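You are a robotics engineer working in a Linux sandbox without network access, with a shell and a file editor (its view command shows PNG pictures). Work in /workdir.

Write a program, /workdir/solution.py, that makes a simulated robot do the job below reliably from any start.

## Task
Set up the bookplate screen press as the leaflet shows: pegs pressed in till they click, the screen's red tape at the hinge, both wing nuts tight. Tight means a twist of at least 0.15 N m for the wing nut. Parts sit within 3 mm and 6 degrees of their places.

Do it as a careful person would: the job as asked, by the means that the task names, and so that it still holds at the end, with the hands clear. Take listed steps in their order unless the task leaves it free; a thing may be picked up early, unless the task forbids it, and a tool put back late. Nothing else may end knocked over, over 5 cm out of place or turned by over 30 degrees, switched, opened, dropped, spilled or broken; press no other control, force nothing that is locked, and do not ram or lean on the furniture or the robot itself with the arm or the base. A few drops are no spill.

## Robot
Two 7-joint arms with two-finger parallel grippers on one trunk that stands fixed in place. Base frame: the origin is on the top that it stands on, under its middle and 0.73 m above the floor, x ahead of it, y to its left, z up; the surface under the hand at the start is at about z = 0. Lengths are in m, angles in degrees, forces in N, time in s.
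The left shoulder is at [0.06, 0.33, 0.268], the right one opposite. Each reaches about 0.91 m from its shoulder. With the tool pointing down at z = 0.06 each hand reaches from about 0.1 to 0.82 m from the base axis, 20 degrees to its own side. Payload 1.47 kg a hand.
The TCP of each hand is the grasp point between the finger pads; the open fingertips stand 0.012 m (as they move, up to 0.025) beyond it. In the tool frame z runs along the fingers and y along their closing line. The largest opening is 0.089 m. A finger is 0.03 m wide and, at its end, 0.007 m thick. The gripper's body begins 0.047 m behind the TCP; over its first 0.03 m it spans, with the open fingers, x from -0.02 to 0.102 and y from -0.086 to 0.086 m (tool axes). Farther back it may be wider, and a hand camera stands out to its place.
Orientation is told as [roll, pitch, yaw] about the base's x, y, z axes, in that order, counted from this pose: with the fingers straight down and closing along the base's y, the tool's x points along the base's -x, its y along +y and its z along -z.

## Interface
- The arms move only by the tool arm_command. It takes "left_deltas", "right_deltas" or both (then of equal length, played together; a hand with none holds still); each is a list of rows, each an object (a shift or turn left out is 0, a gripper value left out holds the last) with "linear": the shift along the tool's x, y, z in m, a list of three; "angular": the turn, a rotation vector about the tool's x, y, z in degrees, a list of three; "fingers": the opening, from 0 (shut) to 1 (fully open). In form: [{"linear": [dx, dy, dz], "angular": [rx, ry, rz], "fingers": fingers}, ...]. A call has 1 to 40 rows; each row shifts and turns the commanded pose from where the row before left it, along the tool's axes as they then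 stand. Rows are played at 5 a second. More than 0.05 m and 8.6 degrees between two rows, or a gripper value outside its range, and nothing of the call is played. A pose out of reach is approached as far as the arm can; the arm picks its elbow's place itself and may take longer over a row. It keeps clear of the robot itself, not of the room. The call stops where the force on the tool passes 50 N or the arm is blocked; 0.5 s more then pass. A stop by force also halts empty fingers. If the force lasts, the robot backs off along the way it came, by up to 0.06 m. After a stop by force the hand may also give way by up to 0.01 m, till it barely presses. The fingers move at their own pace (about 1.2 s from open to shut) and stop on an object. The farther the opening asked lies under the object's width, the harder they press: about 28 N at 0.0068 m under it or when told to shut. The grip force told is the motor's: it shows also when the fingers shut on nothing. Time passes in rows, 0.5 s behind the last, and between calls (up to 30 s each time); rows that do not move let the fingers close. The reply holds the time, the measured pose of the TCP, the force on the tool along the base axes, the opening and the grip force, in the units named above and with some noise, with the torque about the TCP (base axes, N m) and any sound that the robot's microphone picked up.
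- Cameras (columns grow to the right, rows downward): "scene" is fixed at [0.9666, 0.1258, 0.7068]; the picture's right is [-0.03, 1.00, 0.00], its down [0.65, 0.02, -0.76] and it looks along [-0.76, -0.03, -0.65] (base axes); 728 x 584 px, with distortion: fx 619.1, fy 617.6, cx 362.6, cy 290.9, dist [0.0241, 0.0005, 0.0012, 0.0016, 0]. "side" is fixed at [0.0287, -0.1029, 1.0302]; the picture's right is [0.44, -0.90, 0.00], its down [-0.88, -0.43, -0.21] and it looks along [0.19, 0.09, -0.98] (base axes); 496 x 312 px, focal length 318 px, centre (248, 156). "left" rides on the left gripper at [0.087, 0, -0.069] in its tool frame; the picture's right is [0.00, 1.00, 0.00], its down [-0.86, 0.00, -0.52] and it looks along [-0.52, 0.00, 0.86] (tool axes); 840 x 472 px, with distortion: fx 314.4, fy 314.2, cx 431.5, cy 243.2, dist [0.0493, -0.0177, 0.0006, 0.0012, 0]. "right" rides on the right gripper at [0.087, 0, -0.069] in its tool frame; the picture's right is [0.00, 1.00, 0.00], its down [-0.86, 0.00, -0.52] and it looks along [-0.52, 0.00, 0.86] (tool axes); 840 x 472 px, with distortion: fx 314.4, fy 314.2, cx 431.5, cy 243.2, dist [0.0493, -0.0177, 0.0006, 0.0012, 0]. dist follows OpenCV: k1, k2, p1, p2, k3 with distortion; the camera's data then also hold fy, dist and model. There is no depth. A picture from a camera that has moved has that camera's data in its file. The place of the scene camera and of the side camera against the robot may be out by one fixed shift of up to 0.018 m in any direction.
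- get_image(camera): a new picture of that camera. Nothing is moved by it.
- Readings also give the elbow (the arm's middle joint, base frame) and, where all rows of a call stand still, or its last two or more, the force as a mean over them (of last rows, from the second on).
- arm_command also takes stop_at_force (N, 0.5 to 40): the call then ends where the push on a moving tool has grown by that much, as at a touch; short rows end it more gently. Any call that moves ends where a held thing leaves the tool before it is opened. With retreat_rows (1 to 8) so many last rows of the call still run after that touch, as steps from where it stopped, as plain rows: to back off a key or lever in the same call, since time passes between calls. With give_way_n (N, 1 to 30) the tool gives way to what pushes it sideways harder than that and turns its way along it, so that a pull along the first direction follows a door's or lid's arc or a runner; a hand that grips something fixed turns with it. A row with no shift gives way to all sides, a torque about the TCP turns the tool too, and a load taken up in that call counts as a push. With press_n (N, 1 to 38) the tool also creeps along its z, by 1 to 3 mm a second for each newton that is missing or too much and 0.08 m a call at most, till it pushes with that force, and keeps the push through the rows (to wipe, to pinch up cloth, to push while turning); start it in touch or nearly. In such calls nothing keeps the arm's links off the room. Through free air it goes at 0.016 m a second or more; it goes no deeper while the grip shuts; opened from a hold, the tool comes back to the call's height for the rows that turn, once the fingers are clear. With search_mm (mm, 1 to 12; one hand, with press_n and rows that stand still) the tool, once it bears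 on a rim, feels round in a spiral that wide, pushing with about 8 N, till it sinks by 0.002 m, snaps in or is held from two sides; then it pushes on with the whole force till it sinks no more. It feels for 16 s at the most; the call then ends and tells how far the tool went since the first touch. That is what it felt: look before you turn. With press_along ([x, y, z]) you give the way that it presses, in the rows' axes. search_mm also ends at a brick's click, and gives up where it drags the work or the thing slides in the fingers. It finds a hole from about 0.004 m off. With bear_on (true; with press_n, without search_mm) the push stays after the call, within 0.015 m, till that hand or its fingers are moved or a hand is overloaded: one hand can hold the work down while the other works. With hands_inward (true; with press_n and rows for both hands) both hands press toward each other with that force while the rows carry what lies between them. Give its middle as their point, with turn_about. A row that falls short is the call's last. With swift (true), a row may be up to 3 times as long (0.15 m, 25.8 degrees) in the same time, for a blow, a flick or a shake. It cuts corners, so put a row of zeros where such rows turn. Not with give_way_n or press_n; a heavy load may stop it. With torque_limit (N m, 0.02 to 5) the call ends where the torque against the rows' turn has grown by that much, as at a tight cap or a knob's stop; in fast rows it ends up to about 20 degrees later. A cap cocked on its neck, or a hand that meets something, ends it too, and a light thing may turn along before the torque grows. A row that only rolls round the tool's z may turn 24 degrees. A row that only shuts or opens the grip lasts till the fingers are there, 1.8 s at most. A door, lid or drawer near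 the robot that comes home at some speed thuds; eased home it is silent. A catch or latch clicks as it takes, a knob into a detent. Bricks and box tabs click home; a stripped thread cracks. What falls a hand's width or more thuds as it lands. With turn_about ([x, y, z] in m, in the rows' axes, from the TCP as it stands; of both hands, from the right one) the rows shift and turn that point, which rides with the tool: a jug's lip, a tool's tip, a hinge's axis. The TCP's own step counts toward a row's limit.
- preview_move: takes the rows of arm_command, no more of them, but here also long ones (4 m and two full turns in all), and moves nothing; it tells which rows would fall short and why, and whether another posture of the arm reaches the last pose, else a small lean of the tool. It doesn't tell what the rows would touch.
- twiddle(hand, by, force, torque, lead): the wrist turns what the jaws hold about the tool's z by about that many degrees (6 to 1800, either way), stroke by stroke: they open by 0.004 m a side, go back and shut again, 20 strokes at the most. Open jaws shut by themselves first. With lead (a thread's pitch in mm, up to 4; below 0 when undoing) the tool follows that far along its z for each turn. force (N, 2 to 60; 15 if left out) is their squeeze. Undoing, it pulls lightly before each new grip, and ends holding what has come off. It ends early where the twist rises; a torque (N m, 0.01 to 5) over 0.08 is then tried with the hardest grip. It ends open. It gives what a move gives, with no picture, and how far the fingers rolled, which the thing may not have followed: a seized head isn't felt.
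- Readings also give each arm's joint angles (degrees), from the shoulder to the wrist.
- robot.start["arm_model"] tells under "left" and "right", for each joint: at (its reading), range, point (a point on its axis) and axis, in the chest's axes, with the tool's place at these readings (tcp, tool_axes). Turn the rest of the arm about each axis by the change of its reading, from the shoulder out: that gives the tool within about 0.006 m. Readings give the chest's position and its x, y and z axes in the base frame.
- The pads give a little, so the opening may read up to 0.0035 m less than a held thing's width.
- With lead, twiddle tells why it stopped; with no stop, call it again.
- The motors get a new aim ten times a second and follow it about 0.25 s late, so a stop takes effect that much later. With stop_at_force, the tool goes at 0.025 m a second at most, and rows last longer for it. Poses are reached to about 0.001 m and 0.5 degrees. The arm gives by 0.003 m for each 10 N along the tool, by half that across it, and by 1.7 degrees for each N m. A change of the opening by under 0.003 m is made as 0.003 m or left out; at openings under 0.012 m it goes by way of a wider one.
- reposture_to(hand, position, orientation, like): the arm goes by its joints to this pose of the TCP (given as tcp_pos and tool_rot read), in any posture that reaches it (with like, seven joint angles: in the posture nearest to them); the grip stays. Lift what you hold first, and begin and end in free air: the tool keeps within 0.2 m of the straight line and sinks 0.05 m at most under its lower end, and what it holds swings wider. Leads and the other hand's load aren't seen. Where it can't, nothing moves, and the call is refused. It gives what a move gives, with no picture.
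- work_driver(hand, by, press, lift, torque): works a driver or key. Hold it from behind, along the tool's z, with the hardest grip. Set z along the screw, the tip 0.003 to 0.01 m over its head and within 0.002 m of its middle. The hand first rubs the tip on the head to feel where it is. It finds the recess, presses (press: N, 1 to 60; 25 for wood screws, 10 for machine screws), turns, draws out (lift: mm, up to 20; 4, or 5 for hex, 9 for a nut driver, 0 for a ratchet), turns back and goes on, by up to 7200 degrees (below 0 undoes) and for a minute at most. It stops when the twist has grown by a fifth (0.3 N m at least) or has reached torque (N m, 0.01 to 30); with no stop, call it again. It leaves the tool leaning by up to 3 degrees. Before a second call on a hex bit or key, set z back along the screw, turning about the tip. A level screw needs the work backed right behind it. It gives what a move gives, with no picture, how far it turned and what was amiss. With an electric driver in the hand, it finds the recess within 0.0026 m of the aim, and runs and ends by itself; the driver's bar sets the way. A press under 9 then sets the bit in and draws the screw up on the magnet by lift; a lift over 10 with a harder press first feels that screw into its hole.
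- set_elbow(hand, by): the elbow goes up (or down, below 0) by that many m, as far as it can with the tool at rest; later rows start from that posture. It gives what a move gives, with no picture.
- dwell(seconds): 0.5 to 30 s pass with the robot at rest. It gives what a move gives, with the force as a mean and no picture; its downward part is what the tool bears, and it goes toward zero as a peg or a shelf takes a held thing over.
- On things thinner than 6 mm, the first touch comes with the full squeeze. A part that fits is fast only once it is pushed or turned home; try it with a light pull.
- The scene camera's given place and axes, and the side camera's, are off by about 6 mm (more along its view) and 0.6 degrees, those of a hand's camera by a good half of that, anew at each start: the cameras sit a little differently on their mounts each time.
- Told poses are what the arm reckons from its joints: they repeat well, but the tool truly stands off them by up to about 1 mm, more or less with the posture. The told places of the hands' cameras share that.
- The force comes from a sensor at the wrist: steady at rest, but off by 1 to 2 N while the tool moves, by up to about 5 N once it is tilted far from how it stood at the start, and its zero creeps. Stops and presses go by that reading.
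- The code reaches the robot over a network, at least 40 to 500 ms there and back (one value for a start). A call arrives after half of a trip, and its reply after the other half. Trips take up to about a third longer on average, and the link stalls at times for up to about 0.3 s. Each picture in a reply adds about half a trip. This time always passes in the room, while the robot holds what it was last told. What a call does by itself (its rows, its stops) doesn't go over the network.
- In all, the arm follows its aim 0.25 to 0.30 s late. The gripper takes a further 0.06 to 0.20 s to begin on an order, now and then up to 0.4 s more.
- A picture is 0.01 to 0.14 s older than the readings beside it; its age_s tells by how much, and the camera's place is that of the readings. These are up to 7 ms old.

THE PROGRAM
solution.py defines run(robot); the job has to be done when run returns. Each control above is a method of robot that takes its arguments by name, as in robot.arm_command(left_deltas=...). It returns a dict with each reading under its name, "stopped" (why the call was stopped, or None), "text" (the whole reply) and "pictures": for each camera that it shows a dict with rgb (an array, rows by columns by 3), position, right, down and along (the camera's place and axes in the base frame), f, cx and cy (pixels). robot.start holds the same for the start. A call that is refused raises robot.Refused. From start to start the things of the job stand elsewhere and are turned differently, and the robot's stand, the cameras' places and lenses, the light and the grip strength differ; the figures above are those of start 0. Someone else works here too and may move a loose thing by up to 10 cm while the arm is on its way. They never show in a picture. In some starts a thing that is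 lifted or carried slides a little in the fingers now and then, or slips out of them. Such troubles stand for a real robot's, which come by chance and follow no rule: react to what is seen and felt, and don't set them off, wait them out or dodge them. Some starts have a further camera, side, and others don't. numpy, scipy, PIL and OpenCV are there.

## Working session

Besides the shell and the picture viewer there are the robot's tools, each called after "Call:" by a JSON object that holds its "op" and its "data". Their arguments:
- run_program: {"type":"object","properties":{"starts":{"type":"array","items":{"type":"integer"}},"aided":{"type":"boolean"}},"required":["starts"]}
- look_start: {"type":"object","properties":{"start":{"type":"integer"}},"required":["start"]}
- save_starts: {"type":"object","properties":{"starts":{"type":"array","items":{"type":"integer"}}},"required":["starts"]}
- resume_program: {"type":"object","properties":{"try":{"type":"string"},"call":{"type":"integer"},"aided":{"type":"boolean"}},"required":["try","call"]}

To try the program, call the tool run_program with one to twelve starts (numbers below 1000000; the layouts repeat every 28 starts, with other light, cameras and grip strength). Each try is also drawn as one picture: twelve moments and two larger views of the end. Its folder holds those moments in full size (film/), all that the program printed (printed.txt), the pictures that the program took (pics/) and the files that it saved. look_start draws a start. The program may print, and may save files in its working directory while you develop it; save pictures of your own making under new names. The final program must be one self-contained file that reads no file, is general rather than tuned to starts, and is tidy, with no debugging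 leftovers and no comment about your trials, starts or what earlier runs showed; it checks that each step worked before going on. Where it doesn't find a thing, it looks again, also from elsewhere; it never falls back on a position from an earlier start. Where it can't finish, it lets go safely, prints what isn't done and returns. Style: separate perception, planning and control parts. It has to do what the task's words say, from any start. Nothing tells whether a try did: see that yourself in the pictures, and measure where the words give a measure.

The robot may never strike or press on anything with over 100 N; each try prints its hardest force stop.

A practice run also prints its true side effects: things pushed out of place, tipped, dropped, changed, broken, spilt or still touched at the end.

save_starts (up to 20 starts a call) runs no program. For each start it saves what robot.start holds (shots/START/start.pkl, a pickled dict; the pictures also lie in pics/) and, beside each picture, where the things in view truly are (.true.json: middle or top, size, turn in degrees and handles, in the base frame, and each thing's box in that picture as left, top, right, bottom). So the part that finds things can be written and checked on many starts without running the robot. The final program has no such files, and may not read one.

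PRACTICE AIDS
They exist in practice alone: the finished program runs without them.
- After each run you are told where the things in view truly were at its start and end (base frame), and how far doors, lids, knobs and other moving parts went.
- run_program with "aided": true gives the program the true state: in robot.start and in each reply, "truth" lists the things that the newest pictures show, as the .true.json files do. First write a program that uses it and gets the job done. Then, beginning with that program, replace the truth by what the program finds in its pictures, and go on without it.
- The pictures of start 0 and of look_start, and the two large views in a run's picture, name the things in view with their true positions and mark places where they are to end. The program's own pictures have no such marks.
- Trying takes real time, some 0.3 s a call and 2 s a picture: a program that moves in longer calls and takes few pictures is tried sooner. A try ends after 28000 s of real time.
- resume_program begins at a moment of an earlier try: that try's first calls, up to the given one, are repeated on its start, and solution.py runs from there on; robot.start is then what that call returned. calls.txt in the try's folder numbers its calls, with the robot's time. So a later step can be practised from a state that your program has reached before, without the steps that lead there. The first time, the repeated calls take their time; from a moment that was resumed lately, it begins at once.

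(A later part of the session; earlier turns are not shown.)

View /tmp/m0.png

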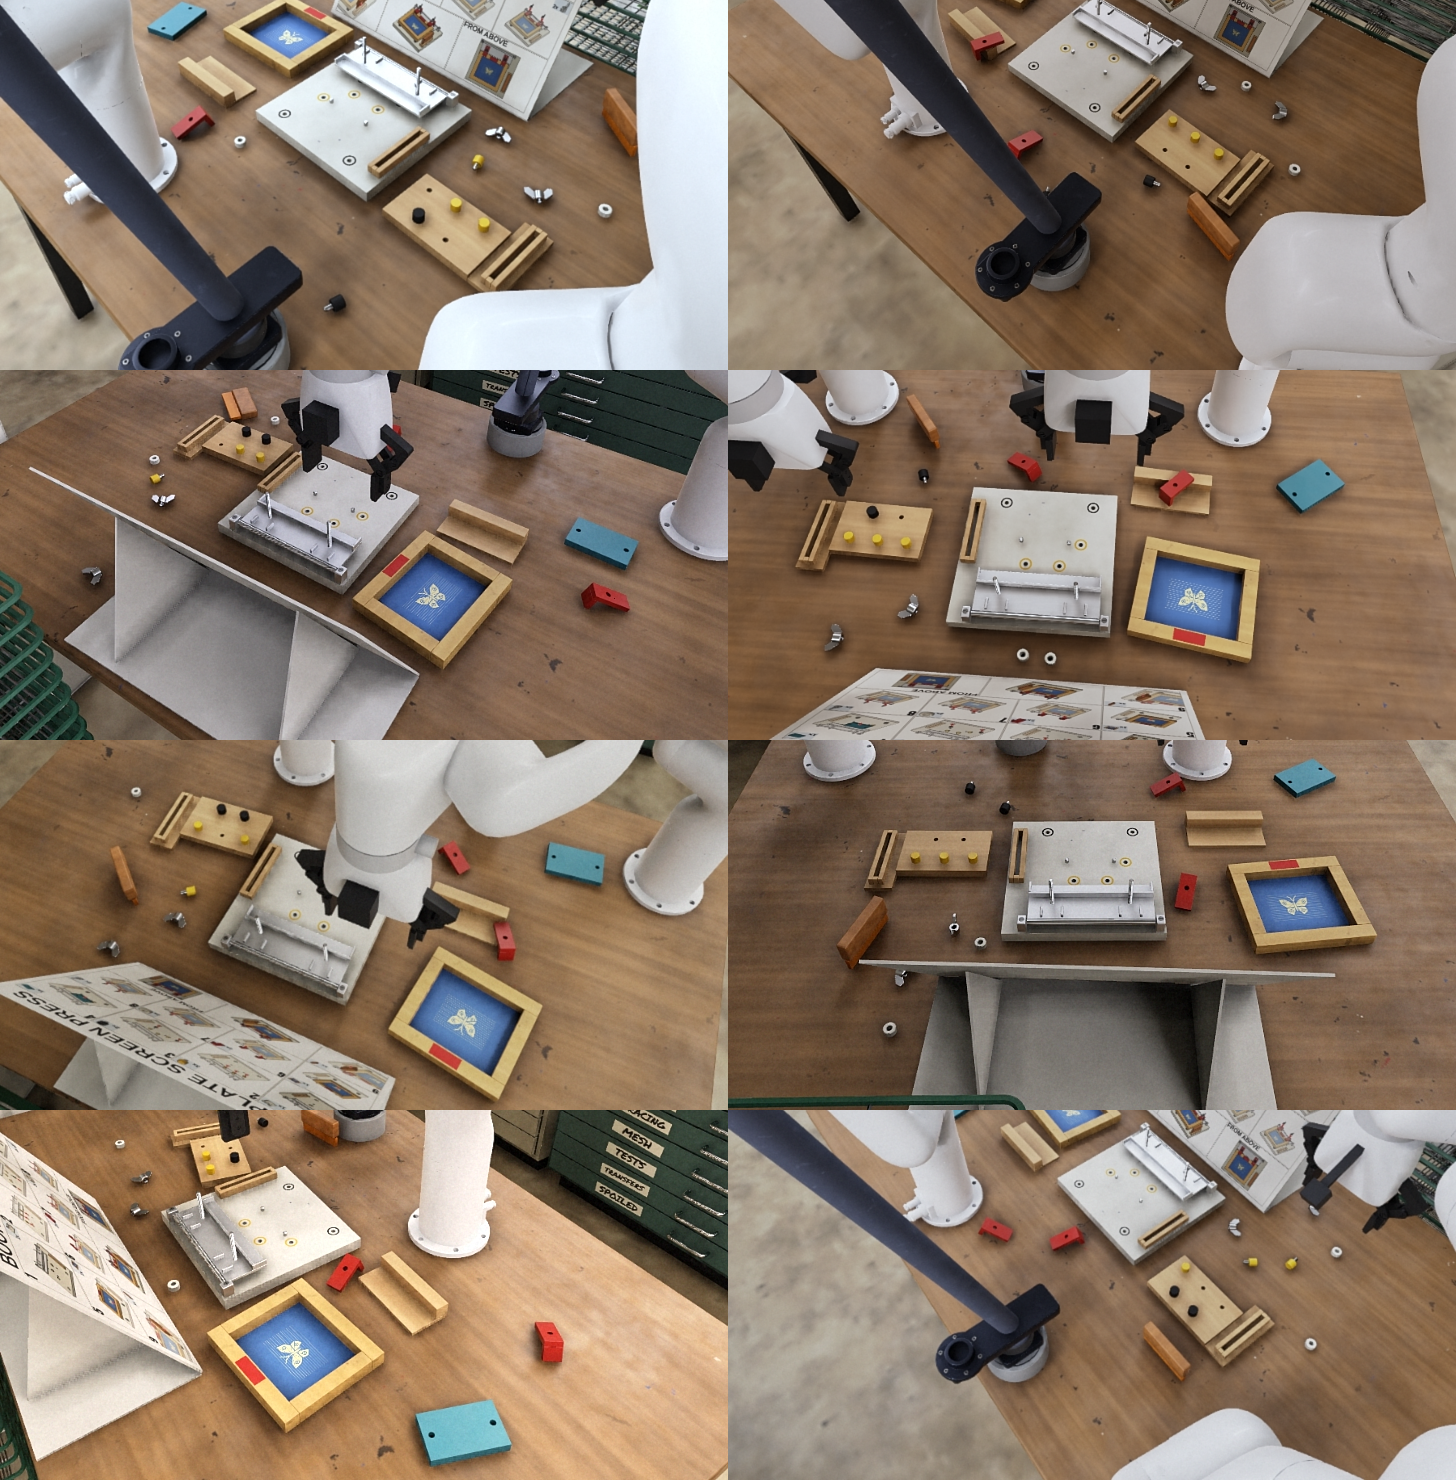

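```bash
cd /workdir; mkdir -p dev; cat > dev/truth.py <<'E'
import json,glob
def load(s):
    T={}
    for f in glob.glob(f'/workdir/shots/{s}/pics/*.true.json'):
        for t in json.load(open(f))['things']:
            T[(t['name'],tuple(t.get('centre',t.get('top',[]))))]=t
    return [T[k] for k in sorted(T)]
E
cat > /tmp/m.py <<'E'
import sys; sys.path.insert(0,'dev')
from truth import load
import collections,pickle
D=collections.defaultdict(list)
for s in range(28):
    for t in load(s): D[t['name']].append((s,t))
for n in D:
    print('##',n,len(D[n]))
    print(' | '.join(f"{s}:{t['centre'][0]*1000:.0f},{t['centre'][1]*1000:.0f},{t['centre'][2]*1000:.0f} y{t.get('yaw',0):.0f} t{t.get('tilt',0)}" for s,t in D[n]))
for s in range(28):
    d=pickle.load(open(f'shots/{s}/start.pkl','rb'))
    print(s,d['left_tcp_pos'],d['right_tcp_pos'],d['chest position'],list(d['pictures']),d['pictures']['left']['rgb'].shape,d['pictures']['left']['f'],d['pictures']['scene']['position'])
E
python3 /tmp/m.py
```

```text
## black rest peg 56
0:136,-44,8 y10 t90 | 0:254,-67,16 y-95 t0 | 1:77,-62,8 y-28 t90 | 1:182,14,8 y13 t90 | 2:109,-26,8 y164 t90 | 2:263,-18,16 y-91 t0 | 3:60,68,8 y33 t90 | 3:177,-37,8 y-75 t90 | 4:263,-366,16 y-88 t0 | 4:265,-410,16 y-88 t0 | 5:225,-182,8 y23 t90 | 5:302,-243,16 y-92 t0 | 6:236,-363,16 y-85 t0 | 6:239,-407,16 y-85 t0 | 7:145,-79,8 y175 t90 | 7:196,-12,8 y166 t90 | 8:150,-118,8 y-81 t90 | 8:256,-15,16 y-105 t0 | 9:259,-125,16 y-90 t0 | 9:259,-81,16 y-90 t0 | 10:114,-42,16 y-86 t0 | 10:117,-86,16 y-86 t0 | 11:100,-156,8 y60 t90 | 11:303,-222,16 y-109 t0 | 12:120,-96,8 y-99 t90 | 12:166,-169,8 y87 t90 | 13:72,-43,8 y83 t90 | 13:114,30,8 y8 t90 | 14:159,41,8 y20 t90 | 14:246,-51,16 y-92 t0 | 15:133,-140,8 y100 t90 | 15:177,-199,8 y-64 t90 | 16:176,-76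,8 y168 t90 | 16:262,-118,16 y-104 t0 | 17:249,-112,16 y-92 t0 | 17:251,-68,16 y-92 t0 | 18:70,-159,8 y44 t90 | 18:178,-183,8 y128 t90 | 19:98,0,8 y-109 t90 | 19:241,-1,8 y31 t90 | 20:207,-127,16 y-90 t0 | 20:207,-83,16 y-90 t0 | 21:250,-439,16 y-90 t0 | 21:250,-395,16 y-90 t0 | 22:92,-95,8 y-82 t90 | 22:196,21,8 y-91 t90 | 23:132,-403,8 y-35 t90 | 23:272,-311,16 y-88 t0 | 24:215,-371,8 y-94 t90 | 24:274,-411,16 y-91 t0 | 25:169,-24,8 y-15 t90 | 25:203,-129,8 y-81 t90 | 26:263,-99,16 y-91 t0 | 26:264,-55,16 y-91 t0 | 27:58,83,8 y118 t90 | 27:81,-41,8 y-56 t90
## bookplate screen 28
0:411,360,10 y-90 t0 | 1:422,391,10 y7 t0 | 2:415,410,10 y-88 t0 | 3:376,470,10 y-81 t0 | 4:402,42,10 y173 t0 | 5:400,254,10 y-99 t0 | 6:418,102,10 y-99 t0 | 7:405,432,10 y96 t0 | 8:375,398,10 y-84 t0 | 9:385,385,10 y-95 t0 | 10:367,444,10 y-89 t0 | 11:406,354,10 y67 t0 | 12:406,259,10 y-92 t0 | 13:347,432,10 y-79 t0 | 14:395,398,10 y-97 t0 | 15:434,250,10 y-10 t0 | 16:505,485,10 y68 t0 | 17:387,366,10 y-95 t0 | 18:407,264,10 y-87 t0 | 19:402,403,10 y-90 t0 | 20:403,384,10 y-83 t0 | 21:404,65,10 y95 t0 | 22:415,336,10 y-3 t0 | 23:402,153,10 y-99 t0 | 24:493,139,10 y70 t0 | 25:395,366,10 y4 t0 | 26:409,343,10 y-92 t0 | 27:338,390,10 y-89 t0
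## hinge bar 27
0:427,130,34 y0 t0 | 1:427,80,34 y0 t0 | 2:427,180,34 y0 t0 | 3:377,180,34 y0 t0 | 4:427,-170,34 y0 t0 | 5:427,30,34 y0 t0 | 6:427,-170,34 y0 t0 | 7:427,130,34 y0 t0 | 8:377,180,34 y0 t0 | 9:427,130,34 y0 t0 | 10:377,180,34 y0 t0 | 11:427,30,34 y0 t0 | 12:427,30,34 y0 t0 | 13:377,180,34 y0 t0 | 14:427,180,34 y0 t0 | 15:427,-70,34 y0 t0 | 17:427,130,34 y0 t0 | 18:427,30,34 y0 t0 | 19:427,180,34 y0 t0 | 20:427,130,34 y0 t0 | 21:427,-170,34 y0 t0 | 22:427,130,34 y0 t0 | 23:427,-70,34 y0 t0 | 24:427,-170,34 y0 t0 | 25:427,130,34 y0 t0 | 26:427,130,34 y0 t0 | 27:377,180,34 y0 t0
## leaflet 13
0:625,130,133 y-92 t0 | 3:571,143,133 y-91 t0 | 4:621,-122,133 y-89 t0 | 6:629,-170,133 y-90 t0 | 10:571,201,133 y-92 t0 | 13:569,160,133 y-89 t0 | 15:629,-70,133 y-90 t0 | 16:629,130,133 y-90 t0 | 21:612,-141,133 y-89 t0 | 22:622,182,133 y-90 t0 | 24:616,-206,133 y-89 t0 | 25:629,130,133 y-90 t0 | 27:564,109,133 y-88 t0
## red clamp jaw 55
0:102,180,5 y-146 t23 | 0:190,162,5 y-69 t23 | 1:126,26,5 y31 t23 | 1:128,414,5 y-113 t23 | 2:168,339,5 y-102 t23 | 2:181,604,5 y167 t23 | 3:100,154,5 y88 t23 | 3:202,340,20 y67 t0 | 4:128,-188,5 y101 t23 | 4:282,245,5 y-153 t23 | 5:191,-21,5 y-39 t23 | 5:224,228,20 y-134 t0 | 6:161,-1,5 y147 t23 | 6:276,119,8 y-66 t16 | 7:147,268,5 y17 t23 | 7:385,272,5 y75 t23 | 8:101,570,5 y-38 t23 | 8:249,325,5 y110 t23 | 9:90,211,5 y35 t23 | 9:182,116,5 y-111 t23 | 10:130,422,5 y-25 t23 | 10:150,250,5 y165 t23 | 11:94,206,5 y-45 t23 | 11:126,128,5 y56 t23 | 12:160,16,5 y-71 t23 | 12:198,148,5 y-163 t23 | 13:232,570,5 y-11 t23 | 13:295,614,5 y-156 t23 | 14:157,285,5 y155 t23 | 14:196,495,5 y85 t23 | 15:155,-65,5 y163 t23 | 15:227,344,5 y172 t23 | 16:156,219,5 y-170 t23 | 16:178,495,5 y-4 t23 | 17:164,433,5 y-126 t23 | 17:390,567,5 y167 t23 | 18:193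,108,5 y130 t23 | 18:234,377,5 y138 t23 | 19:193,266,5 y125 t23 | 19:357,585,5 y-166 t23 | 20:256,379,20 y-54 t0 | 20:498,103,5 y-12 t23 | 21:102,-64,5 y10 t23 | 21:188,-64,5 y-97 t23 | 22:138,238,5 y-18 t23 | 22:186,185,5 y88 t23 | 23:170,-9,5 y-174 t23 | 24:164,27,5 y41 t23 | 24:167,143,5 y-179 t23 | 25:110,155,5 y49 t23 | 25:173,64,5 y26 t23 | 26:146,122,5 y-179 t23 | 26:146,236,5 y-63 t23 | 27:-2,418,5 y-82 t23 | 27:123,230,5 y-39 t23
## small squeegee 28
0:384,-70,26 y-94 t0 | 1:448,-324,26 y97 t0 | 2:589,-116,26 y-35 t0 | 3:165,-145,26 y-16 t0 | 4:190,-493,8 y142 t90 | 5:124,-201,26 y-52 t0 | 6:422,-477,26 y141 t0 | 7:467,-181,26 y-110 t0 | 8:81,-15,26 y11 t0 | 9:176,-150,26 y0 t0 | 10:305,-252,26 y-8 t0 | 11:501,-88,26 y8 t0 | 12:523,-251,26 y84 t0 | 13:493,-136,10 y-54 t95 | 14:263,-191,26 y-81 t0 | 15:488,-431,26 y-101 t0 | 16:140,105,26 y128 t0 | 17:129,57,26 y142 t0 | 18:279,-380,26 y-140 t0 | 19:173,71,26 y-78 t0 | 20:374,-111,26 y-124 t0 | 21:369,-427,26 y174 t0 | 22:490,-174,26 y84 t0 | 23:432,-221,26 y-89 t0 | 24:400,-411,26 y-177 t0 | 25:137,-162,26 y-133 t0 | 26:424,-125,26 y-86 t0 | 27:480,-226,26 y-88 t0
## teal platen 28
0:218,487,6 y-98 t0 | 1:153,223,6 y94 t0 | 2:307,589,6 y16 t0 | 3:223,561,6 y-179 t0 | 4:175,209,6 y88 t0 | 5:196,444,6 y127 t0 | 6:88,190,6 y-83 t0 | 7:121,514,6 y-60 t0 | 8:279,604,6 y-22 t0 | 9:209,547,6 y-170 t0 | 10:196,561,6 y-146 t0 | 11:191,398,6 y-72 t0 | 12:340,504,6 y-114 t0 | 13:90,466,6 y151 t0 | 14:359,576,6 y-45 t0 | 15:131,221,6 y-6 t0 | 16:271,549,6 y-10 t0 | 17:268,568,6 y83 t0 | 18:324,461,6 y-10 t0 | 19:149,449,6 y-92 t0 | 20:189,564,6 y148 t0 | 21:325,264,6 y-165 t0 | 22:237,501,6 y27 t0 | 23:426,314,6 y32 t0 | 24:177,251,6 y-80 t0 | 25:170,504,6 y143 t0 | 26:372,570,6 y128 t0 | 27:363,572,6 y148 t0
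## white spacer 53
0:194,81,5 y175 t0 | 0:499,-184,5 y-28 t0 | 1:206,-181,5 y143 t0 | 1:231,-76,5 y1 t0 | 2:197,262,5 y112 t0 | 2:446,-175,5 y-97 t0 | 3:336,-186,5 y-144 t0 | 3:429,-45,5 y-2 t0 | 4:192,-403,5 y-11 t0 | 4:399,-506,5 y164 t0 | 5:501,17,5 y141 t0 | 5:504,55,5 y8 t0 | 6:259,-578,5 y-134 t0 | 7:473,-24,5 y-95 t0 | 7:600,-122,5 y106 t0 | 8:401,-197,5 y-93 t0 | 8:458,204,5 y-78 t0 | 9:374,-274,5 y-43 t0 | 9:545,-191,5 y-61 t0 | 10:255,-192,5 y132 t0 | 10:361,-123,5 y-159 t0 | 11:194,-94,5 y42 t0 | 11:485,-363,5 y100 t0 | 12:207,-328,5 y-108 t0 | 12:470,-124,5 y8 t0 | 13:411,-124,5 y-1 t0 | 13:528,-147,5 y118 t0 | 14:411,-184,5 y-147 t0 | 14:529,-162,5 y-17 t0 | 15:408,-264,5 y-19 t0 | 15:518,-322,5 y-52 t0 | 16:474,-131,5 y-150 t0 | 16:500,131,5 y-147 t0 | 17:159,-146,5 y-126 t0 | 17:332,-247,5 y1 t0 | 18:190,-7,5 y-32 t0 | 18:495,-247,5 y-53 t0 | 19:164,-242,5 y-40 t0 | 19:493,18,5 y-42 t0 | 20:352,-246,5 y140 t0 | 20:533,-261,5 y107 t0 | 21:193,-305,5 y14 t0 | 21:431,-605,5 y75 t0 | 22:131,-31,5 y165 t0 | 22:201,100,5 y99 t0 | 23:170,-208,5 y-133 t0 | 23:186,-306,5 y-11 t0 | 25:464,-242,5 y-42 t0 | 25:635,-130,5 y-115 t0 | 26:149,-129,5 y50 t0 | 26:502,-213,5 y20 t0 | 27:146,113,5 y-79 t0 | 27:478,-133,5 y107 t0
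## wing nut 56
0:405,-156,7 y-163 t90 | 0:483,-33,10 y-74 t0 | 1:446,-142,7 y-128 t90 | 1:527,-170,7 y68 t90 | 2:408,-101,7 y38 t90 | 2:464,2,7 y-164 t90 | 3:385,8,7 y-13 t90 | 3:417,-115,7 y112 t90 | 4:466,-416,7 y-146 t90 | 4:631,-382,7 y-13 t90 | 5:446,-153,7 y-114 t90 | 5:495,-248,7 y-90 t90 | 6:449,-367,7 y-1 t90 | 6:530,-432,7 y-1 t90 | 7:449,-64,10 y-88 t0 | 7:521,-120,7 y60 t90 | 8:405,-68,7 y-80 t90 | 8:442,14,7 y-165 t90 | 9:439,-47,7 y-42 t90 | 9:591,-106,7 y-63 t90 | 10:403,-20,7 y67 t90 | 10:466,-90,7 y-98 t90 | 11:459,-267,7 y116 t90 | 11:477,-178,10 y-91 t0 | 12:498,-198,7 y142 t90 | 12:518,-111,10 y-66 t0 | 13:410,3,7 y46 t90 | 13:421,-66,7 y-161 t90 | 14:443,17,7 y3 t90 | 14:451,-93,7 y-161 t90 | 15:480,-371,7 y54 t90 | 15:483,-268,7 y-19 t90 | 16:443,-176,10 y-75 t0 | 16:481,-54,7 y34 t90 | 17:483,-86,10 y-81 t0 | 17:519,-179,7 y-91 t90 | 18:430,-216,7 y-67 t90 | 18:473,-141,7 y-158 t90 | 19:450,-5,7 y174 t90 | 19:465,-138,7 y-106 t90 | 20:466,-85,7 y-49 t90 | 20:478,-212,7 y-110 t90 | 21:453,-379,7 y-45 t90 | 21:551,-406,7 y-41 t90 | 22:410,-102,7 y-75 t90 | 22:516,-73,7 y29 t90 | 23:430,-265,7 y-64 t90 | 23:498,-360,10 y-63 t0 | 24:475,-459,10 y-67 t0 | 24:485,-334,7 y-16 t90 | 25:452,-91,7 y5 t90 | 25:458,-29,7 y-101 t90 | 26:444,-41,7 y71 t90 | 26:590,-161,7 y-9 t90 | 27:396,-79,7 y-24 t90 | 27:406,20,10 y-108 t0
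## yellow register peg 84
0:172,-217,7 y-94 t90 | 0:298,-93,16 y-95 t0 | 0:302,-49,16 y-95 t0 | 1:128,-116,7 y-27 t90 | 1:345,-85,16 y-89 t0 | 1:346,-173,16 y-89 t0 | 2:308,-85,16 y-91 t0 | 2:309,-41,16 y-91 t0 | 2:396,-10,7 y-163 t90 | 3:274,-87,16 y-93 t0 | 3:277,-43,16 y-93 t0 | 3:279,0,16 y-93 t0 | 4:308,-342,16 y-88 t0 | 4:310,-386,16 y-88 t0 | 4:432,-463,7 y163 t90 | 5:347,-267,16 y-92 t0 | 5:349,-223,16 y-92 t0 | 5:350,-179,16 y-92 t0 | 6:280,-338,16 y-85 t0 | 6:287,-425,16 y-85 t0 | 6:399,-378,7 y-52 t90 | 7:325,-139,16 y-91 t0 | 7:325,-95,16 y-91 t0 | 7:326,-51,16 y-91 t0 | 8:190,-216,7 y-164 t90 | 8:295,-48,16 y-105 t0 | 8:306,-6,16 y-105 t0 | 9:305,-59,16 y-90 t0 | 9:408,-114,7 y143 t90 | 9:466,-159,7 y4 t90 | 10:281,-10,7 y76 t90 | 10:289,-107,7 y62 t90 | 10:299,-66,7 y9 t90 | 11:340,-258,16 y-109 t0 | 11:354,-216,16 y-109 t0 | 11:369,-175,16 y-109 t0 | 12:328,-227,16 y-94 t0 | 12:331,-183,16 y-94 t0 | 12:335,-139,16 y-94 t0 | 13:260,-106,16 y-98 t0 | 13:266,-62,16 y-98 t0 | 13:273,-19,16 y-98 t0 | 14:292,-75,16 y-92 t0 | 14:293,-31,16 y-92 t0 | 14:295,13,16 y-92 t0 | 15:314,-249,16 y-84 t0 | 15:319,-293,16 y-84 t0 | 15:323,-337,16 y-84 t0 | 16:301,-150,16 y-104 t0 | 16:312,-108,16 y-104 t0 | 16:322,-65,16 y-104 t0 | 17:296,-91,16 y-92 t0 | 17:297,-47,16 y-92 t0 | 17:407,-191,7 y-152 t90 | 18:321,-232,16 y-91 t0 | 18:322,-188,16 y-91 t0 | 18:323,-144,16 y-91 t0 | 19:362,-6,16 y-86 t0 | 19:365,-50,16 y-86 t0 | 19:368,-94,16 y-86 t0 | 20:253,-105,16 y-90 t0 | 20:253,-61,16 y-90 t0 | 20:276,-266,7 y-145 t90 | 21:296,-461,16 y-90 t0 | 21:296,-417,16 y-90 t0 | 21:440,-329,7 y-64 t90 | 22:305,-147,16 y-90 t0 | 22:305,-103,16 y-90 t0 | 22:305,-59,16 y-90 t0 | 23:317,-288,16 y-88 t0 | 23:319,-332,16 y-88 t0 | 23:320,-376,16 y-88 t0 | 24:320,-434,16 y-91 t0 | 24:321,-390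,16 y-91 t0 | 24:322,-346,16 y-91 t0 | 25:305,-147,16 y-90 t0 | 25:305,-59,16 y-90 t0 | 25:407,-31,7 y143 t90 | 26:309,-78,16 y-91 t0 | 26:310,-34,16 y-91 t0 | 26:429,-244,7 y-11 t90 | 27:292,-91,16 y-97 t0 | 27:297,-47,16 y-97 t0 | 27:302,-3,16 y-97 t0
## screen press board 13
1:356,70,20 y-90 t0 | 2:356,170,20 y-90 t0 | 6:356,-180,20 y-90 t0 | 7:356,120,20 y-90 t0 | 8:306,170,20 y-90 t0 | 11:356,20,20 y-90 t0 | 12:356,20,20 y-90 t0 | 14:356,170,20 y-90 t0 | 18:356,20,20 y-90 t0 | 19:356,170,20 y-90 t0 | 20:356,120,20 y-90 t0 | 23:356,-80,20 y-90 t0 | 24:356,-180,20 y-90 t0
## peg rack 7
5:340,-246,11 y-92 t0 | 9:297,-127,11 y-90 t0 | 16:298,-129,11 y-104 t0 | 17:287,-115,11 y-92 t0 | 23:312,-356,11 y-88 t0 | 24:312,-414,11 y-91 t0 | 26:301,-102,11 y-91 t0
0 [0.4261, 0.1802, 0.2802] [0.373, -0.1197, 0.3108] [-0.0002, 0.0, 0.2681] ['scene', 'right', 'left', 'side'] (472, 840, 3) 314.4 [0.9666 0.1258 0.7068]
1 [0.3837, 0.0793, 0.3441] [0.4841, -0.3127, 0.2746] [-0.0002, -0.0, 0.2679] ['scene', 'right', 'left', 'side'] (472, 840, 3) 314.4 [0.9647 0.0077 0.7447]
2 [0.3977, 0.2375, 0.2731] [0.3822, -0.0826, 0.3458] [-0.0001, -0.0, 0.2681] ['scene', 'right', 'left', 'side'] (472, 840, 3) 314.4 [-0.1678 -0.3496  0.6914]
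3 [0.3831, 0.2581, 0.2909] [0.3891, -0.0423, 0.3301] [-0.0002, -0.0002, 0.268] ['scene', 'right', 'left', 'side'] (472, 840, 3) 314.4 [-0.2247 -0.2573  0.8136]
4 [0.4583, -0.0632, 0.2215] [0.0686, -0.731, 0.2577] [0.0001, -0.0, 0.268] ['scene', 'right', 'left', 'side'] (472, 840, 3) 314.4 [0.9423 0.2742 0.7298]
5 [0.3763, 0.1078, 0.3375] [0.4021, -0.2291, 0.2782] [0.0, -0.0001, 0.268] ['scene', 'right', 'left', 'side'] (472, 840, 3) 314.4 [0.7898 0.1182 0.9145]
6 [0.462, -0.0306, 0.3018] [0.0682, -0.7304, 0.2614] [0.0002, 0.0002, 0.2681] ['scene', 'right', 'left', 'side'] (472, 840, 3) 314.4 [0.7664 0.0769 0.921 ]
7 [0.3836, 0.2588, 0.3052] [0.374, -0.1167, 0.3449] [0.0003, -0.0, 0.2681] ['scene', 'right', 'left', 'side'] (472, 840, 3) 314.4 [0.9818 0.1082 0.7581]
8 [0.3805, 0.2626, 0.2909] [0.5159, -0.0708, 0.3485] [-0.0, -0.0, 0.268] ['scene', 'right', 'left', 'side'] (472, 840, 3) 314.4 [0.6149 0.8862 0.6577]
9 [0.4114, 0.211, 0.3147] [0.4211, -0.1915, 0.2656] [0.0, -0.0001, 0.2679] ['scene', 'right', 'left', 'side'] (472, 840, 3) 314.4 [-0.115  -0.3514  0.8798]
10 [0.4282, 0.1749, 0.2491] [0.3799, -0.0945, 0.3023] [0.0001, -0.0, 0.268] ['scene', 'right', 'left', 'side'] (472, 840, 3) 314.4 [ 0.204  -0.6277  0.6721]
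11 [0.3868, 0.0626, 0.297] [0.5603, -0.3068, 0.2481] [0.0, 0.0001, 0.268] ['scene', 'right', 'left', 'side'] (472, 840, 3) 314.4 [ 0.2005 -0.2304  1.0799]
12 [0.3857, 0.0625, 0.2789] [0.3992, -0.2346, 0.3185] [-0.0, 0.0, 0.2679] ['scene', 'right', 'left', 'side'] (472, 840, 3) 314.4 [-0.2556 -0.4725  0.7743]
13 [0.4359, 0.2718, 0.2814] [0.4481, -0.1151, 0.2843] [0.0, -0.0, 0.2681] ['scene', 'right', 'left', 'side'] (472, 840, 3) 314.4 [0.9238 0.1971 0.8563]
14 [0.38, 0.2646, 0.3003] [0.4565, -0.0765, 0.2567] [-0.0, 0.0001, 0.2681] ['scene', 'right', 'left', 'side'] (472, 840, 3) 314.4 [0.1351 0.0823 1.086 ]
15 [0.4626, -0.0088, 0.3076] [0.439, -0.4673, 0.2674] [-0.0001, 0.0, 0.268] ['scene', 'right', 'left', 'side'] (472, 840, 3) 314.4 [0.9578 0.0404 0.7756]
16 [0.4845, 0.3783, 0.2731] [0.3803, -0.0934, 0.3029] [-0.0, 0.0, 0.2678] ['scene', 'right', 'left', 'side'] (472, 840, 3) 314.4 [ 0.1146 -0.6229  0.5171]
17 [0.3354, 0.203, 0.3517] [0.4371, -0.1526, 0.266] [0.0, 0.0001, 0.2681] ['scene', 'right', 'left', 'side'] (472, 840, 3) 314.4 [-0.1944 -0.3552  0.8561]
18 [0.38, 0.0928, 0.3375] [0.5155, -0.3688, 0.2691] [-0.0001, -0.0, 0.2681] ['scene', 'right', 'left', 'side'] (472, 840, 3) 314.4 [0.4164 0.6752 0.8474]
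19 [0.4019, 0.23, 0.2911] [0.3892, -0.0411, 0.3335] [0.0, -0.0001, 0.2681] ['scene', 'right', 'left', 'side'] (472, 840, 3) 314.4 [ 0.2809 -0.5952  0.7214]
20 [0.4277, 0.1773, 0.2481] [0.4296, -0.1744, 0.2458] [-0.0002, 0.0001, 0.2681] ['scene', 'right', 'left', 'side'] (472, 840, 3) 314.4 [-0.178  -0.2598  0.9669]
21 [0.4629, -0.0018, 0.3351] [0.0682, -0.7303, 0.2777] [0.0, 0.0001, 0.268] ['scene', 'right', 'left', 'side'] (472, 840, 3) 314.4 [ 0.3078 -0.1413  1.1635]
22 [0.5053, 0.3578, 0.2825] [0.493, -0.0875, 0.3066] [-0.0002, -0.0002, 0.2682] ['scene', 'right', 'left', 'side'] (472, 840, 3) 314.4 [0.975  0.1486 0.7289]
23 [0.3898, 0.0379, 0.289] [0.4148, -0.337, 0.3107] [0.0, 0.0001, 0.2679] ['scene', 'right', 'left', 'side'] (472, 840, 3) 314.4 [ 0.7488 -0.1027  0.922 ]
24 [0.4595, -0.0546, 0.259] [0.4462, -0.4603, 0.2787] [0.0001, -0.0, 0.2681] ['scene', 'right', 'left', 'side'] (472, 840, 3) 314.4 [-0.1943 -0.6018  0.7785]
25 [0.4363, 0.1539, 0.269] [0.4308, -0.1692, 0.2451] [-0.0001, 0.0001, 0.268] ['scene', 'right', 'left', 'side'] (472, 840, 3) 314.4 [-0.0949 -0.274   0.9339]
26 [0.3912, 0.2473, 0.325] [0.4346, -0.1595, 0.2537] [0.0001, 0.0001, 0.2679] ['scene', 'right', 'left', 'side'] (472, 840, 3) 314.4 [-0.0698 -0.3662  0.9023]
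27 [0.4354, 0.3221, 0.2605] [0.5033, -0.0166, 0.2922] [-0.0001, 0.0001, 0.268] ['scene', 'right', 'left', 'side'] (472, 840, 3) 314.4 [-0.2479 -0.2931  0.8908]
```

```bash
cd /workdir; cat > solution.py <<'E'
import numpy as np, json
from scipy.spatial.transform import Rotation as Rot
R0=np.diag([-1.,1,-1])
def rot(rpy): return Rot.from_euler('xyz',rpy,degrees=True).as_matrix()@R0
def run(robot):
    st={'r':robot.start}
    print([a for a in dir(robot) if not a.startswith('_')])
    def move(hand,p,rpy,f=None):
        r=st['r']; p0=np.array(r[hand+'_tcp_pos']); Ra=rot(r[hand+'_tool_rot']); Rb=rot(rpy); p=np.array(p)
        rv=Rot.from_matrix(Ra.T@Rb).as_rotvec()
        n=int(max(1,np.ceil(np.linalg.norm(p-p0)/0.04),np.ceil(np.degrees(np.linalg.norm(rv))/8)))
        rows=[];R=Ra
        for i in range(n):
            row={'linear':list(R.T@(p-p0)/n),'angular':list(np.degrees(rv)/n)}
            if f is not None: row['fingers']=f
            rows.append(row); R=R@Rot.from_rotvec(rv/n).as_matrix()
        r=robot.arm_command(**{hand+'_deltas':rows}); st['r']=r
        print(r['text']); print(list(r.keys()), list(r['pictures']))
        return r
    move('right',[0.3,-0.3,0.3],[0,0,0])
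    move('left',[0.42,0.13,0.25],[0,-25,0])
    r=robot.get_image(camera='left'); print(r['text'], list(r.keys()))
    for y in (0.26,0.13,0.0):
        move('left',[0.50,y,0.2],[0,-25,0]); robot.get_image(camera='left')
        move('left',[0.50,y,0.13],[0,-25,0]); robot.get_image(camera='left')
    move('left',[0.36,0.13,0.14],[0,0,0]); robot.get_image(camera='left')
    move('left',[0.44,0.13,0.11],[0,0,0]); robot.get_image(camera='left')
    print(robot.preview_move(left_deltas=[{'linear':[0,0,-0.1]},{'linear':[-1.0,0,0]}]))
E
```

```text
(no output)
```

Call:
{"op": "run_program", "data": {"starts": [0], "aided": true}}

```text
start 0: the program ran to its end; ended at 17 s after 20 calls; force stops 0; side effects: none; picture: runs/004_start0/film.png
truly, at the start (base frame, m): teal platen middle [0.218, 0.487, 0.006], turned -98.0 degrees; bookplate screen middle [0.411, 0.36, 0.01], turned -90.0 degrees; red clamp jaw middle [0.102, 0.18, 0.005], turned -146.0 degrees; white spacer middle [0.499, -0.184, 0.005], turned -28.0 degrees; red clamp jaw middle [0.19, 0.162, 0.005], turned -69.0 degrees; white spacer middle [0.194, 0.081, 0.005], turned 175.0 degrees; small squeegee middle [0.384, -0.07, 0.026], turned -94.0 degrees; yellow register peg middle [0.302, -0.049, 0.016], turned -95.0 degrees; yellow register peg middle [0.298, -0.093, 0.016], turned -95.0 degrees; yellow register peg middle [0.172, -0.217, 0.007], turned -94.0 degrees; black rest peg middle [0.254, -0.067, 0.016], turned -95.0 degrees; black rest peg middle [0.136, -0.044, 0.008], turned 10.0 degrees; wing nut middle [0.483, -0.033, 0.01], turned -74.0 degrees; wing nut middle [0.405, -0.156, 0.007], turned -163.0 degrees; hinge bar middle [0.427, 0.13, 0.034], turned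 to -0.0 degrees (shut 0.0, open 70.0); leaflet middle [0.625, 0.13, 0.133], turned -92.0 degrees
truly, at the end (base frame, m): teal platen middle [0.218, 0.487, 0.006], turned -98.0 degrees; bookplate screen middle [0.411, 0.36, 0.01], turned -90.0 degrees; red clamp jaw middle [0.102, 0.18, 0.005], turned -146.0 degrees; white spacer middle [0.499, -0.184, 0.005], turned -28.0 degrees; red clamp jaw middle [0.19, 0.162, 0.005], turned -69.0 degrees; white spacer middle [0.194, 0.081, 0.005], turned 175.0 degrees; small squeegee middle [0.384, -0.07, 0.026], turned -94.0 degrees; yellow register peg middle [0.302, -0.049, 0.016], turned -95.0 degrees; yellow register peg middle [0.298, -0.093, 0.016], turned -95.0 degrees; yellow register peg middle [0.172, -0.217, 0.007], turned -94.0 degrees; black rest peg middle [0.254, -0.067, 0.016], turned -95.0 degrees; black rest peg middle [0.136, -0.044, 0.008], turned 10.0 degrees; wing nut middle [0.483, -0.033, 0.01], turned -74.0 degrees; wing nut middle [0.405, -0.156, 0.007], turned -163.0 degrees; hinge bar middle [0.427, 0.13, 0.034], turned to -0.0 degrees (shut 0.0, open 70.0); screen press board middle [0.356, 0.12, 0.02], turned -90.0 degrees
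truly, parts that move: hinge bar turns from 0 (shut) to 70 (open) degrees: -0 at the start, -0 to -0 on the way, -0 at the end
w 2 (row 2: the arm is stretched; short by 0.714 m and 0.0 degrees; no clear posture reaches the last pose from here)', 'truth': [{'name': 'teal platen', 'centre': [0.218, 0.487, 0.006], 'size': [0.092, 0.058, 0.012], 'yaw': -98.0, 'tilt': 0, 'foot_top_z': [0.0, 0.012]}, {'name': 'bookplate screen', 'centre': [0.411, 0.36, 0.01], 'size': [0.17, 0.15, 0.02], 'yaw': -90.0, 'tilt': 0, 'foot_top_z': [0.0, 0.02]}, {'name': 'red clamp jaw', 'centre': [0.102, 0.18, 0.005], 'size': [0.024, 0.054, 0.028], 'yaw': -146.0, 'tilt': 23, 'foot_top_z': [-0.018, 0.029]}, {'name': 'white spacer', 'centre': [0.499, -0.184, 0.005], 'size': [0.016, 0.015, 0.009], 'yaw': -28.0, 'tilt': 0, 'foot_top_z': [0.0, 0.009]}, {'name': 'red clamp jaw', 'centre': [0.19, 0.162, 0.005], 'size': [0.024, 0.054, 0.028], 'yaw': -69.0, 'tilt': 23, 'foot_top_z': [-0.018, 0.029]}, {'name': 'white spacer', 'centre': [0.194, 0.081, 0.005], 'size': [0.016, 0.015, 0.009], 'yaw': 175.0, 'tilt': 0, 'foot_top_z': [0.0, 0.009]}, {'name': 'small squeegee', 'centre': [0.384, -0.07, 0.026], 'size': [0.016, 0.09, 0.052], 'yaw': -94.0, 'tilt': 0, 'foot_top_z': [0.0, 0.052]}, {'name': 'yellow register peg', 'centre': [0.302, -0.049, 0.016], 'size': [0.014, 0.014, 0.023], 'yaw': -95.0, 'tilt': 0, 'foot_top_z': [0.004, 0.027]}, {'name': 'yellow register peg', 'centre': [0.298, -0.093, 0.016], 'size': [0.014, 0.014, 0.023], 'yaw': -95.0, 'tilt': 0, 'foot_top_z': [0.004, 0.027]}, {'name': 'yellow register peg', 'centre': [0.172, -0.217, 0.007], 'size': [0.014, 0.014, 0.023], 'yaw': -94.0, 'tilt': 90, 'foot_top_z': [0.0, 0.014]}, {'name': 'black rest peg', 'centre': [0.254, -0.067, 0.016], 'size': [0.016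, 0.016, 0.024], 'yaw': -95.0, 'tilt': 0, 'foot_top_z': [0.004, 0.028]}, {'name': 'black rest peg', 'centre': [0.136, -0.044, 0.008], 'size': [0.016, 0.016, 0.024], 'yaw': 10.0, 'tilt': 90, 'foot_top_z': [0.0, 0.016]}, {'name': 'wing nut', 'centre': [0.483, -0.033, 0.01], 'size': [0.014, 0.036, 0.02], 'yaw': -74.0, 'tilt': 0, 'foot_top_z': [0.0, 0.02]}, {'name': 'wing nut', 'centre': [0.405, -0.156, 0.007], 'size': [0.014, 0.036, 0.02], 'yaw': -163.0, 'tilt': 90, 'foot_top_z': [0.0, 0.014]}, {'name': 'hinge bar', 'centre': [0.427, 0.13, 0.034], 'moves': 'turns', 'axis': [0.0, 1.0, 0.0], 'pivot': [0.457, 0.13, 0.032], 'now': -0.0, 'shut_open': [0.0, 70.0]}, {'name': 'screen press board', 'centre': [0.356, 0.12, 0.02], 'size': [0.23, 0.222, 0.039], 'yaw': -90.0, 'tilt': 0, 'foot_top_z': [0.0, 0.039]}], 'pictures': {}}
```

```bash
cd /workdir; ls runs/004_start0 runs/004_start0/pics; cat runs/004_start0/calls.txt | cut -c1-200; head -c 2500 runs/004_start0/printed.txt; tail -n1 runs/004_start0/printed.txt | head -c 1200
```

```text
runs/004_start0:
calls.txt
film
film.png
pics
printed.txt
solution.py

runs/004_start0/pics:
000_left.json
000_left.png
000_right.json
000_right.png
000_scene.json
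000_scene.png
000_side.json
000_side.png
003_left.json
003_left.png
005_left.json
005_left.png
008_left.json
008_left.png
010_left.json
010_left.png
012_left.json
012_left.png
015_left.json
015_left.png
017_left.json
017_left.png
019_left.json
019_left.png
022_left.json
022_left.png
1 1.8 s arm_command
2 3.1 s arm_command
3 3.2 s get_image
4 4.9 s arm_command
5 4.9 s get_image
6 6.0 s arm_command
7 6.0 s get_image
8 8.2 s arm_command
9 8.3 s get_image
10 9.5 s arm_command
11 9.6 s get_image
12 11.2 s arm_command
13 11.3 s get_image
14 13.2 s arm_command
15 13.2 s get_image
16 14.8 s arm_command
17 14.9 s get_image
18 16.3 s arm_command
19 16.4 s get_image
20 16.5 s preview_move
['Refused', 'start']
t: 1.8
left_tcp_pos: [0.4261, 0.1801, 0.2802]
left_tool_rot: [0.0, 0.0, 0.0]
left_force: [0.2, -0.3, 0.1]
left_moment: [0.04, 0.03, 0.0]
left_grip_width: 0.0889
left_finger_force: 0.1
left_joint angles: [38.9, -16.5, -14.8, 124.7, -4.4, 71.3, -153.9]
left_elbow: [0.0421, 0.3622, 0.563]
right_tcp_pos: [0.2995, -0.3001, 0.2994]
right_tool_rot: [0.1, 0.0, 0.0]
right_force: [0.0, -0.1, -0.1]
right_moment: [0.02, 0.0, 0.0]
right_grip_width: 0.0889
right_finger_force: 0.0
right_joint angles: [39.6, -52.7, -20.8, 143.0, -16.3, 87.8, -152.7]
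right_elbow: [-0.0851, -0.474, 0.485]
right joints allow a turn about the tool's z of: [360.0, -100.0]
chest position: [-0.0002, 0.0, 0.2681]
chest axes: [[1.0, -0.0001, 0.0], [0.0001, 1.0, 0.0], [0.0, 0.0, 1.0]]
['stopped', 'text', 't', 'left_tcp_pos', 'left_tool_rot', 'left_force', 'left_moment', 'left_grip_width', 'left_finger_force', 'left_joint angles', 'left_elbow', 'right_tcp_pos', 'right_tool_rot', 'right_force', 'right_moment', 'right_grip_width', 'right_finger_force', 'right_joint angles', 'right_elbow', "right joints allow a turn about the tool's z of", 'chest position', 'chest axes', 'truth', 'pictures'] []
t: 3.1
left_tcp_pos: [0.4202, 0.1305, 0.2507]
left_tool_rot: [-0.1, -25.1, 0.3]
left_force: [-0.3, -0.7, 0.2]
left_moment: [0.1, -0.05, 0.08]
left_grip_width: 0.0889
left_finger_force: 0.0
left_joint angles: [36.1, -26.3, -1.7, 145.7, -22.4, 41.6, -130.9]
left_elbow: [-0.0059, 0.38, 0.5541]
right_tcp_pos: [0.2995, -0.3002, 0.2994]
right_tool_rot: [0.0, 0.0, 0.0]
right_force: [0.0, -0.1, 0.0]
right_moment: [0.01, 0.0, 0.0]
right_grip_width: 0.0889
right_finger_force: 0.0
right_joint angles: [39.6, -52.6, -20.8, 143.0, -16.4, 87.9, -152.7]
right_elbow: [-0.0851, -0.474, 0.485]
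left joints allow a turn about the tool's z of: [50.0, -360.0]
chest position: [-0.0002, 0.0, 0.2681]
chest axes: [[1.0, 0.0, 0.0], [0.0, 1.0, 0.0], [0.0, 0.0, 1.0]]
['stopped', 'text', 't', 'left_tcp_pos', 'left_tool_rot', 'left_force', 'left_moment', 'left_grip_width', 'left_finger_force', 'left_joint angles', 'left_elbow', 'right_tcp_pos', 'right_tool_rot', 'right_force', 'right_moment', 'right_grip_width', 'right_finger_force', 'right_joint angles', 'right_elbow', "left joints allow a turn about the tool's z of", 'chest position', 'chest axes', 'truth', 'pictures'] []
taken ['stopped', 'text', 'taken', 'truth', 'pictures']
t: 4.9
left_tcp_pos: [0.5004, 0.26, 0.1994]
left_tool_rot: [-0.1, -24.9, -0.3]
left_force: [-0.{'stopped': None, 'text': 'left hand would fall short: row 2 (row 2: the arm is stretched; short by 0.714 m and 0.0 degrees; no clear posture reaches the last pose from here)', 'left hand would fall short': 'row 2 (row 2: the arm is stretched; short by 0.714 m and 0.0 degrees; no clear posture reaches the last pose from here)', 'truth': [{'name': 'teal platen', 'centre': [0.218, 0.487, 0.006], 'size': [0.092, 0.058, 0.012], 'yaw': -98.0, 'tilt': 0, 'foot_top_z': [0.0, 0.012]}, {'name': 'bookplate screen', 'centre': [0.411, 0.36, 0.01], 'size': [0.17, 0.15, 0.02], 'yaw': -90.0, 'tilt': 0, 'foot_top_z': [0.0, 0.02]}, {'name': 'red clamp jaw', 'centre': [0.102, 0.18, 0.005], 'size': [0.024, 0.054, 0.028], 'yaw': -146.0, 'tilt': 23, 'foot_top_z': [-0.018, 0.029]}, {'name': 'white spacer', 'centre': [0.499, -0.184, 0.005], 'size': [0.016, 0.015, 0.009], 'yaw': -28.0, 'tilt': 0, 'foot_top_z': [0.0, 0.009]}, {'name': 'red clamp jaw', 'centre': [0.19, 0.162, 0.005], 'size': [0.024, 0.054, 0.028], 'yaw': -69.0, 'tilt': 23, 'foot_top_z': [-0.018, 0.029]}, {'name':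 'white spacer', 'centre': [0.194, 0.081, 0.005], 'size': [0.016, 0.015, 0.009], 'yaw': 175.0, 'tilt': 0, 'foot_top_z': [0.0, 0.00
```

View /workdir/runs/004_start0/film.png

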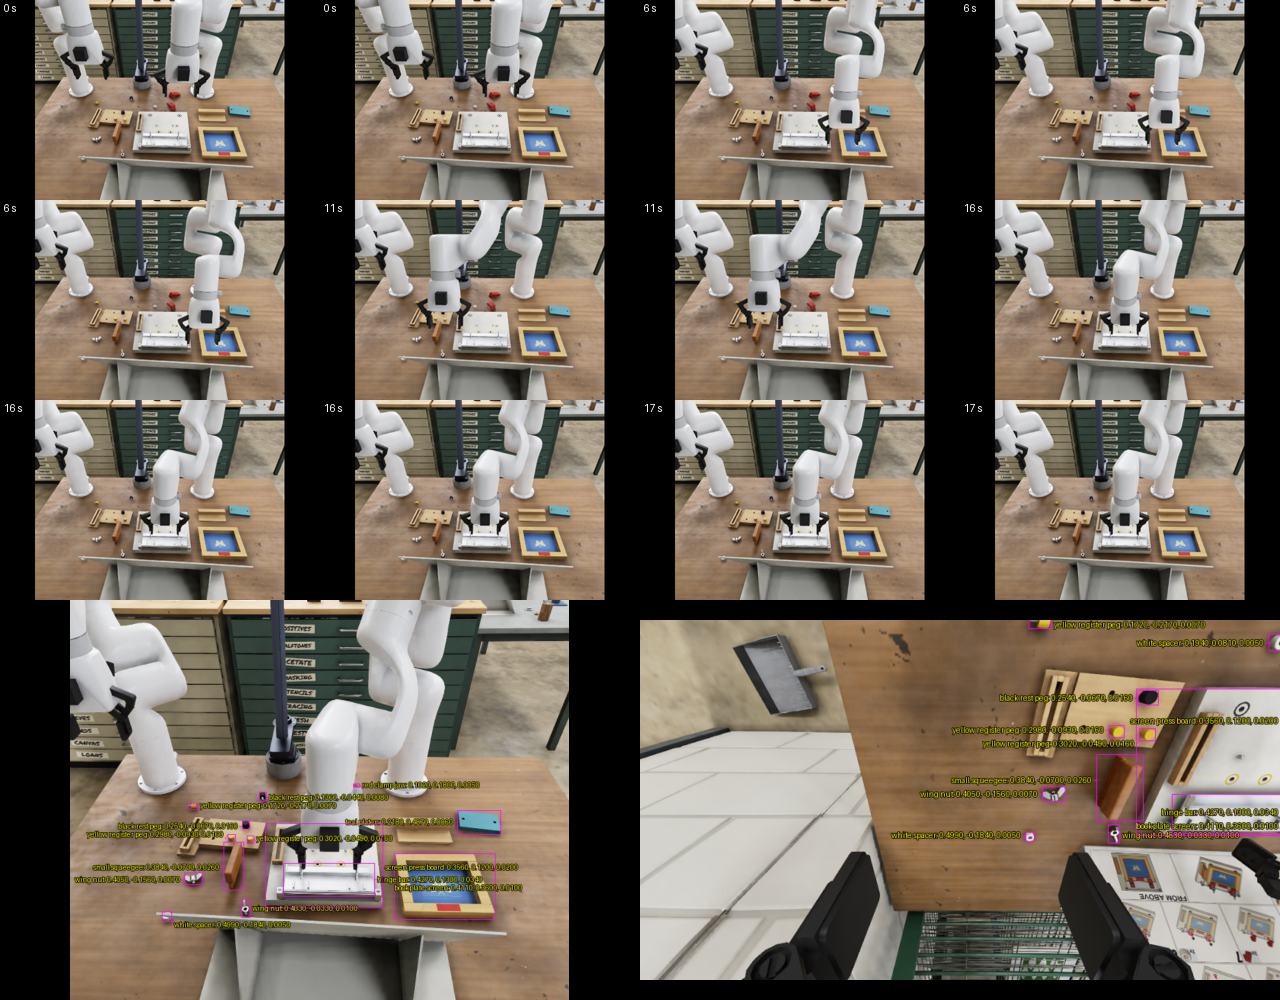

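```bash
cd /workdir; python3 -c "
from PIL import Image
import glob
f=['003','005','010','015','008','012']
M=Image.new('RGB',(1680,472*3))
for i,n in enumerate(f):
    M.paste(Image.open(f'runs/004_start0/pics/{n}_left.png').rotate(180),((i%2)*840,(i//2)*472))
M.save('/tmp/a.png')
"
```

```text
(no output)
```

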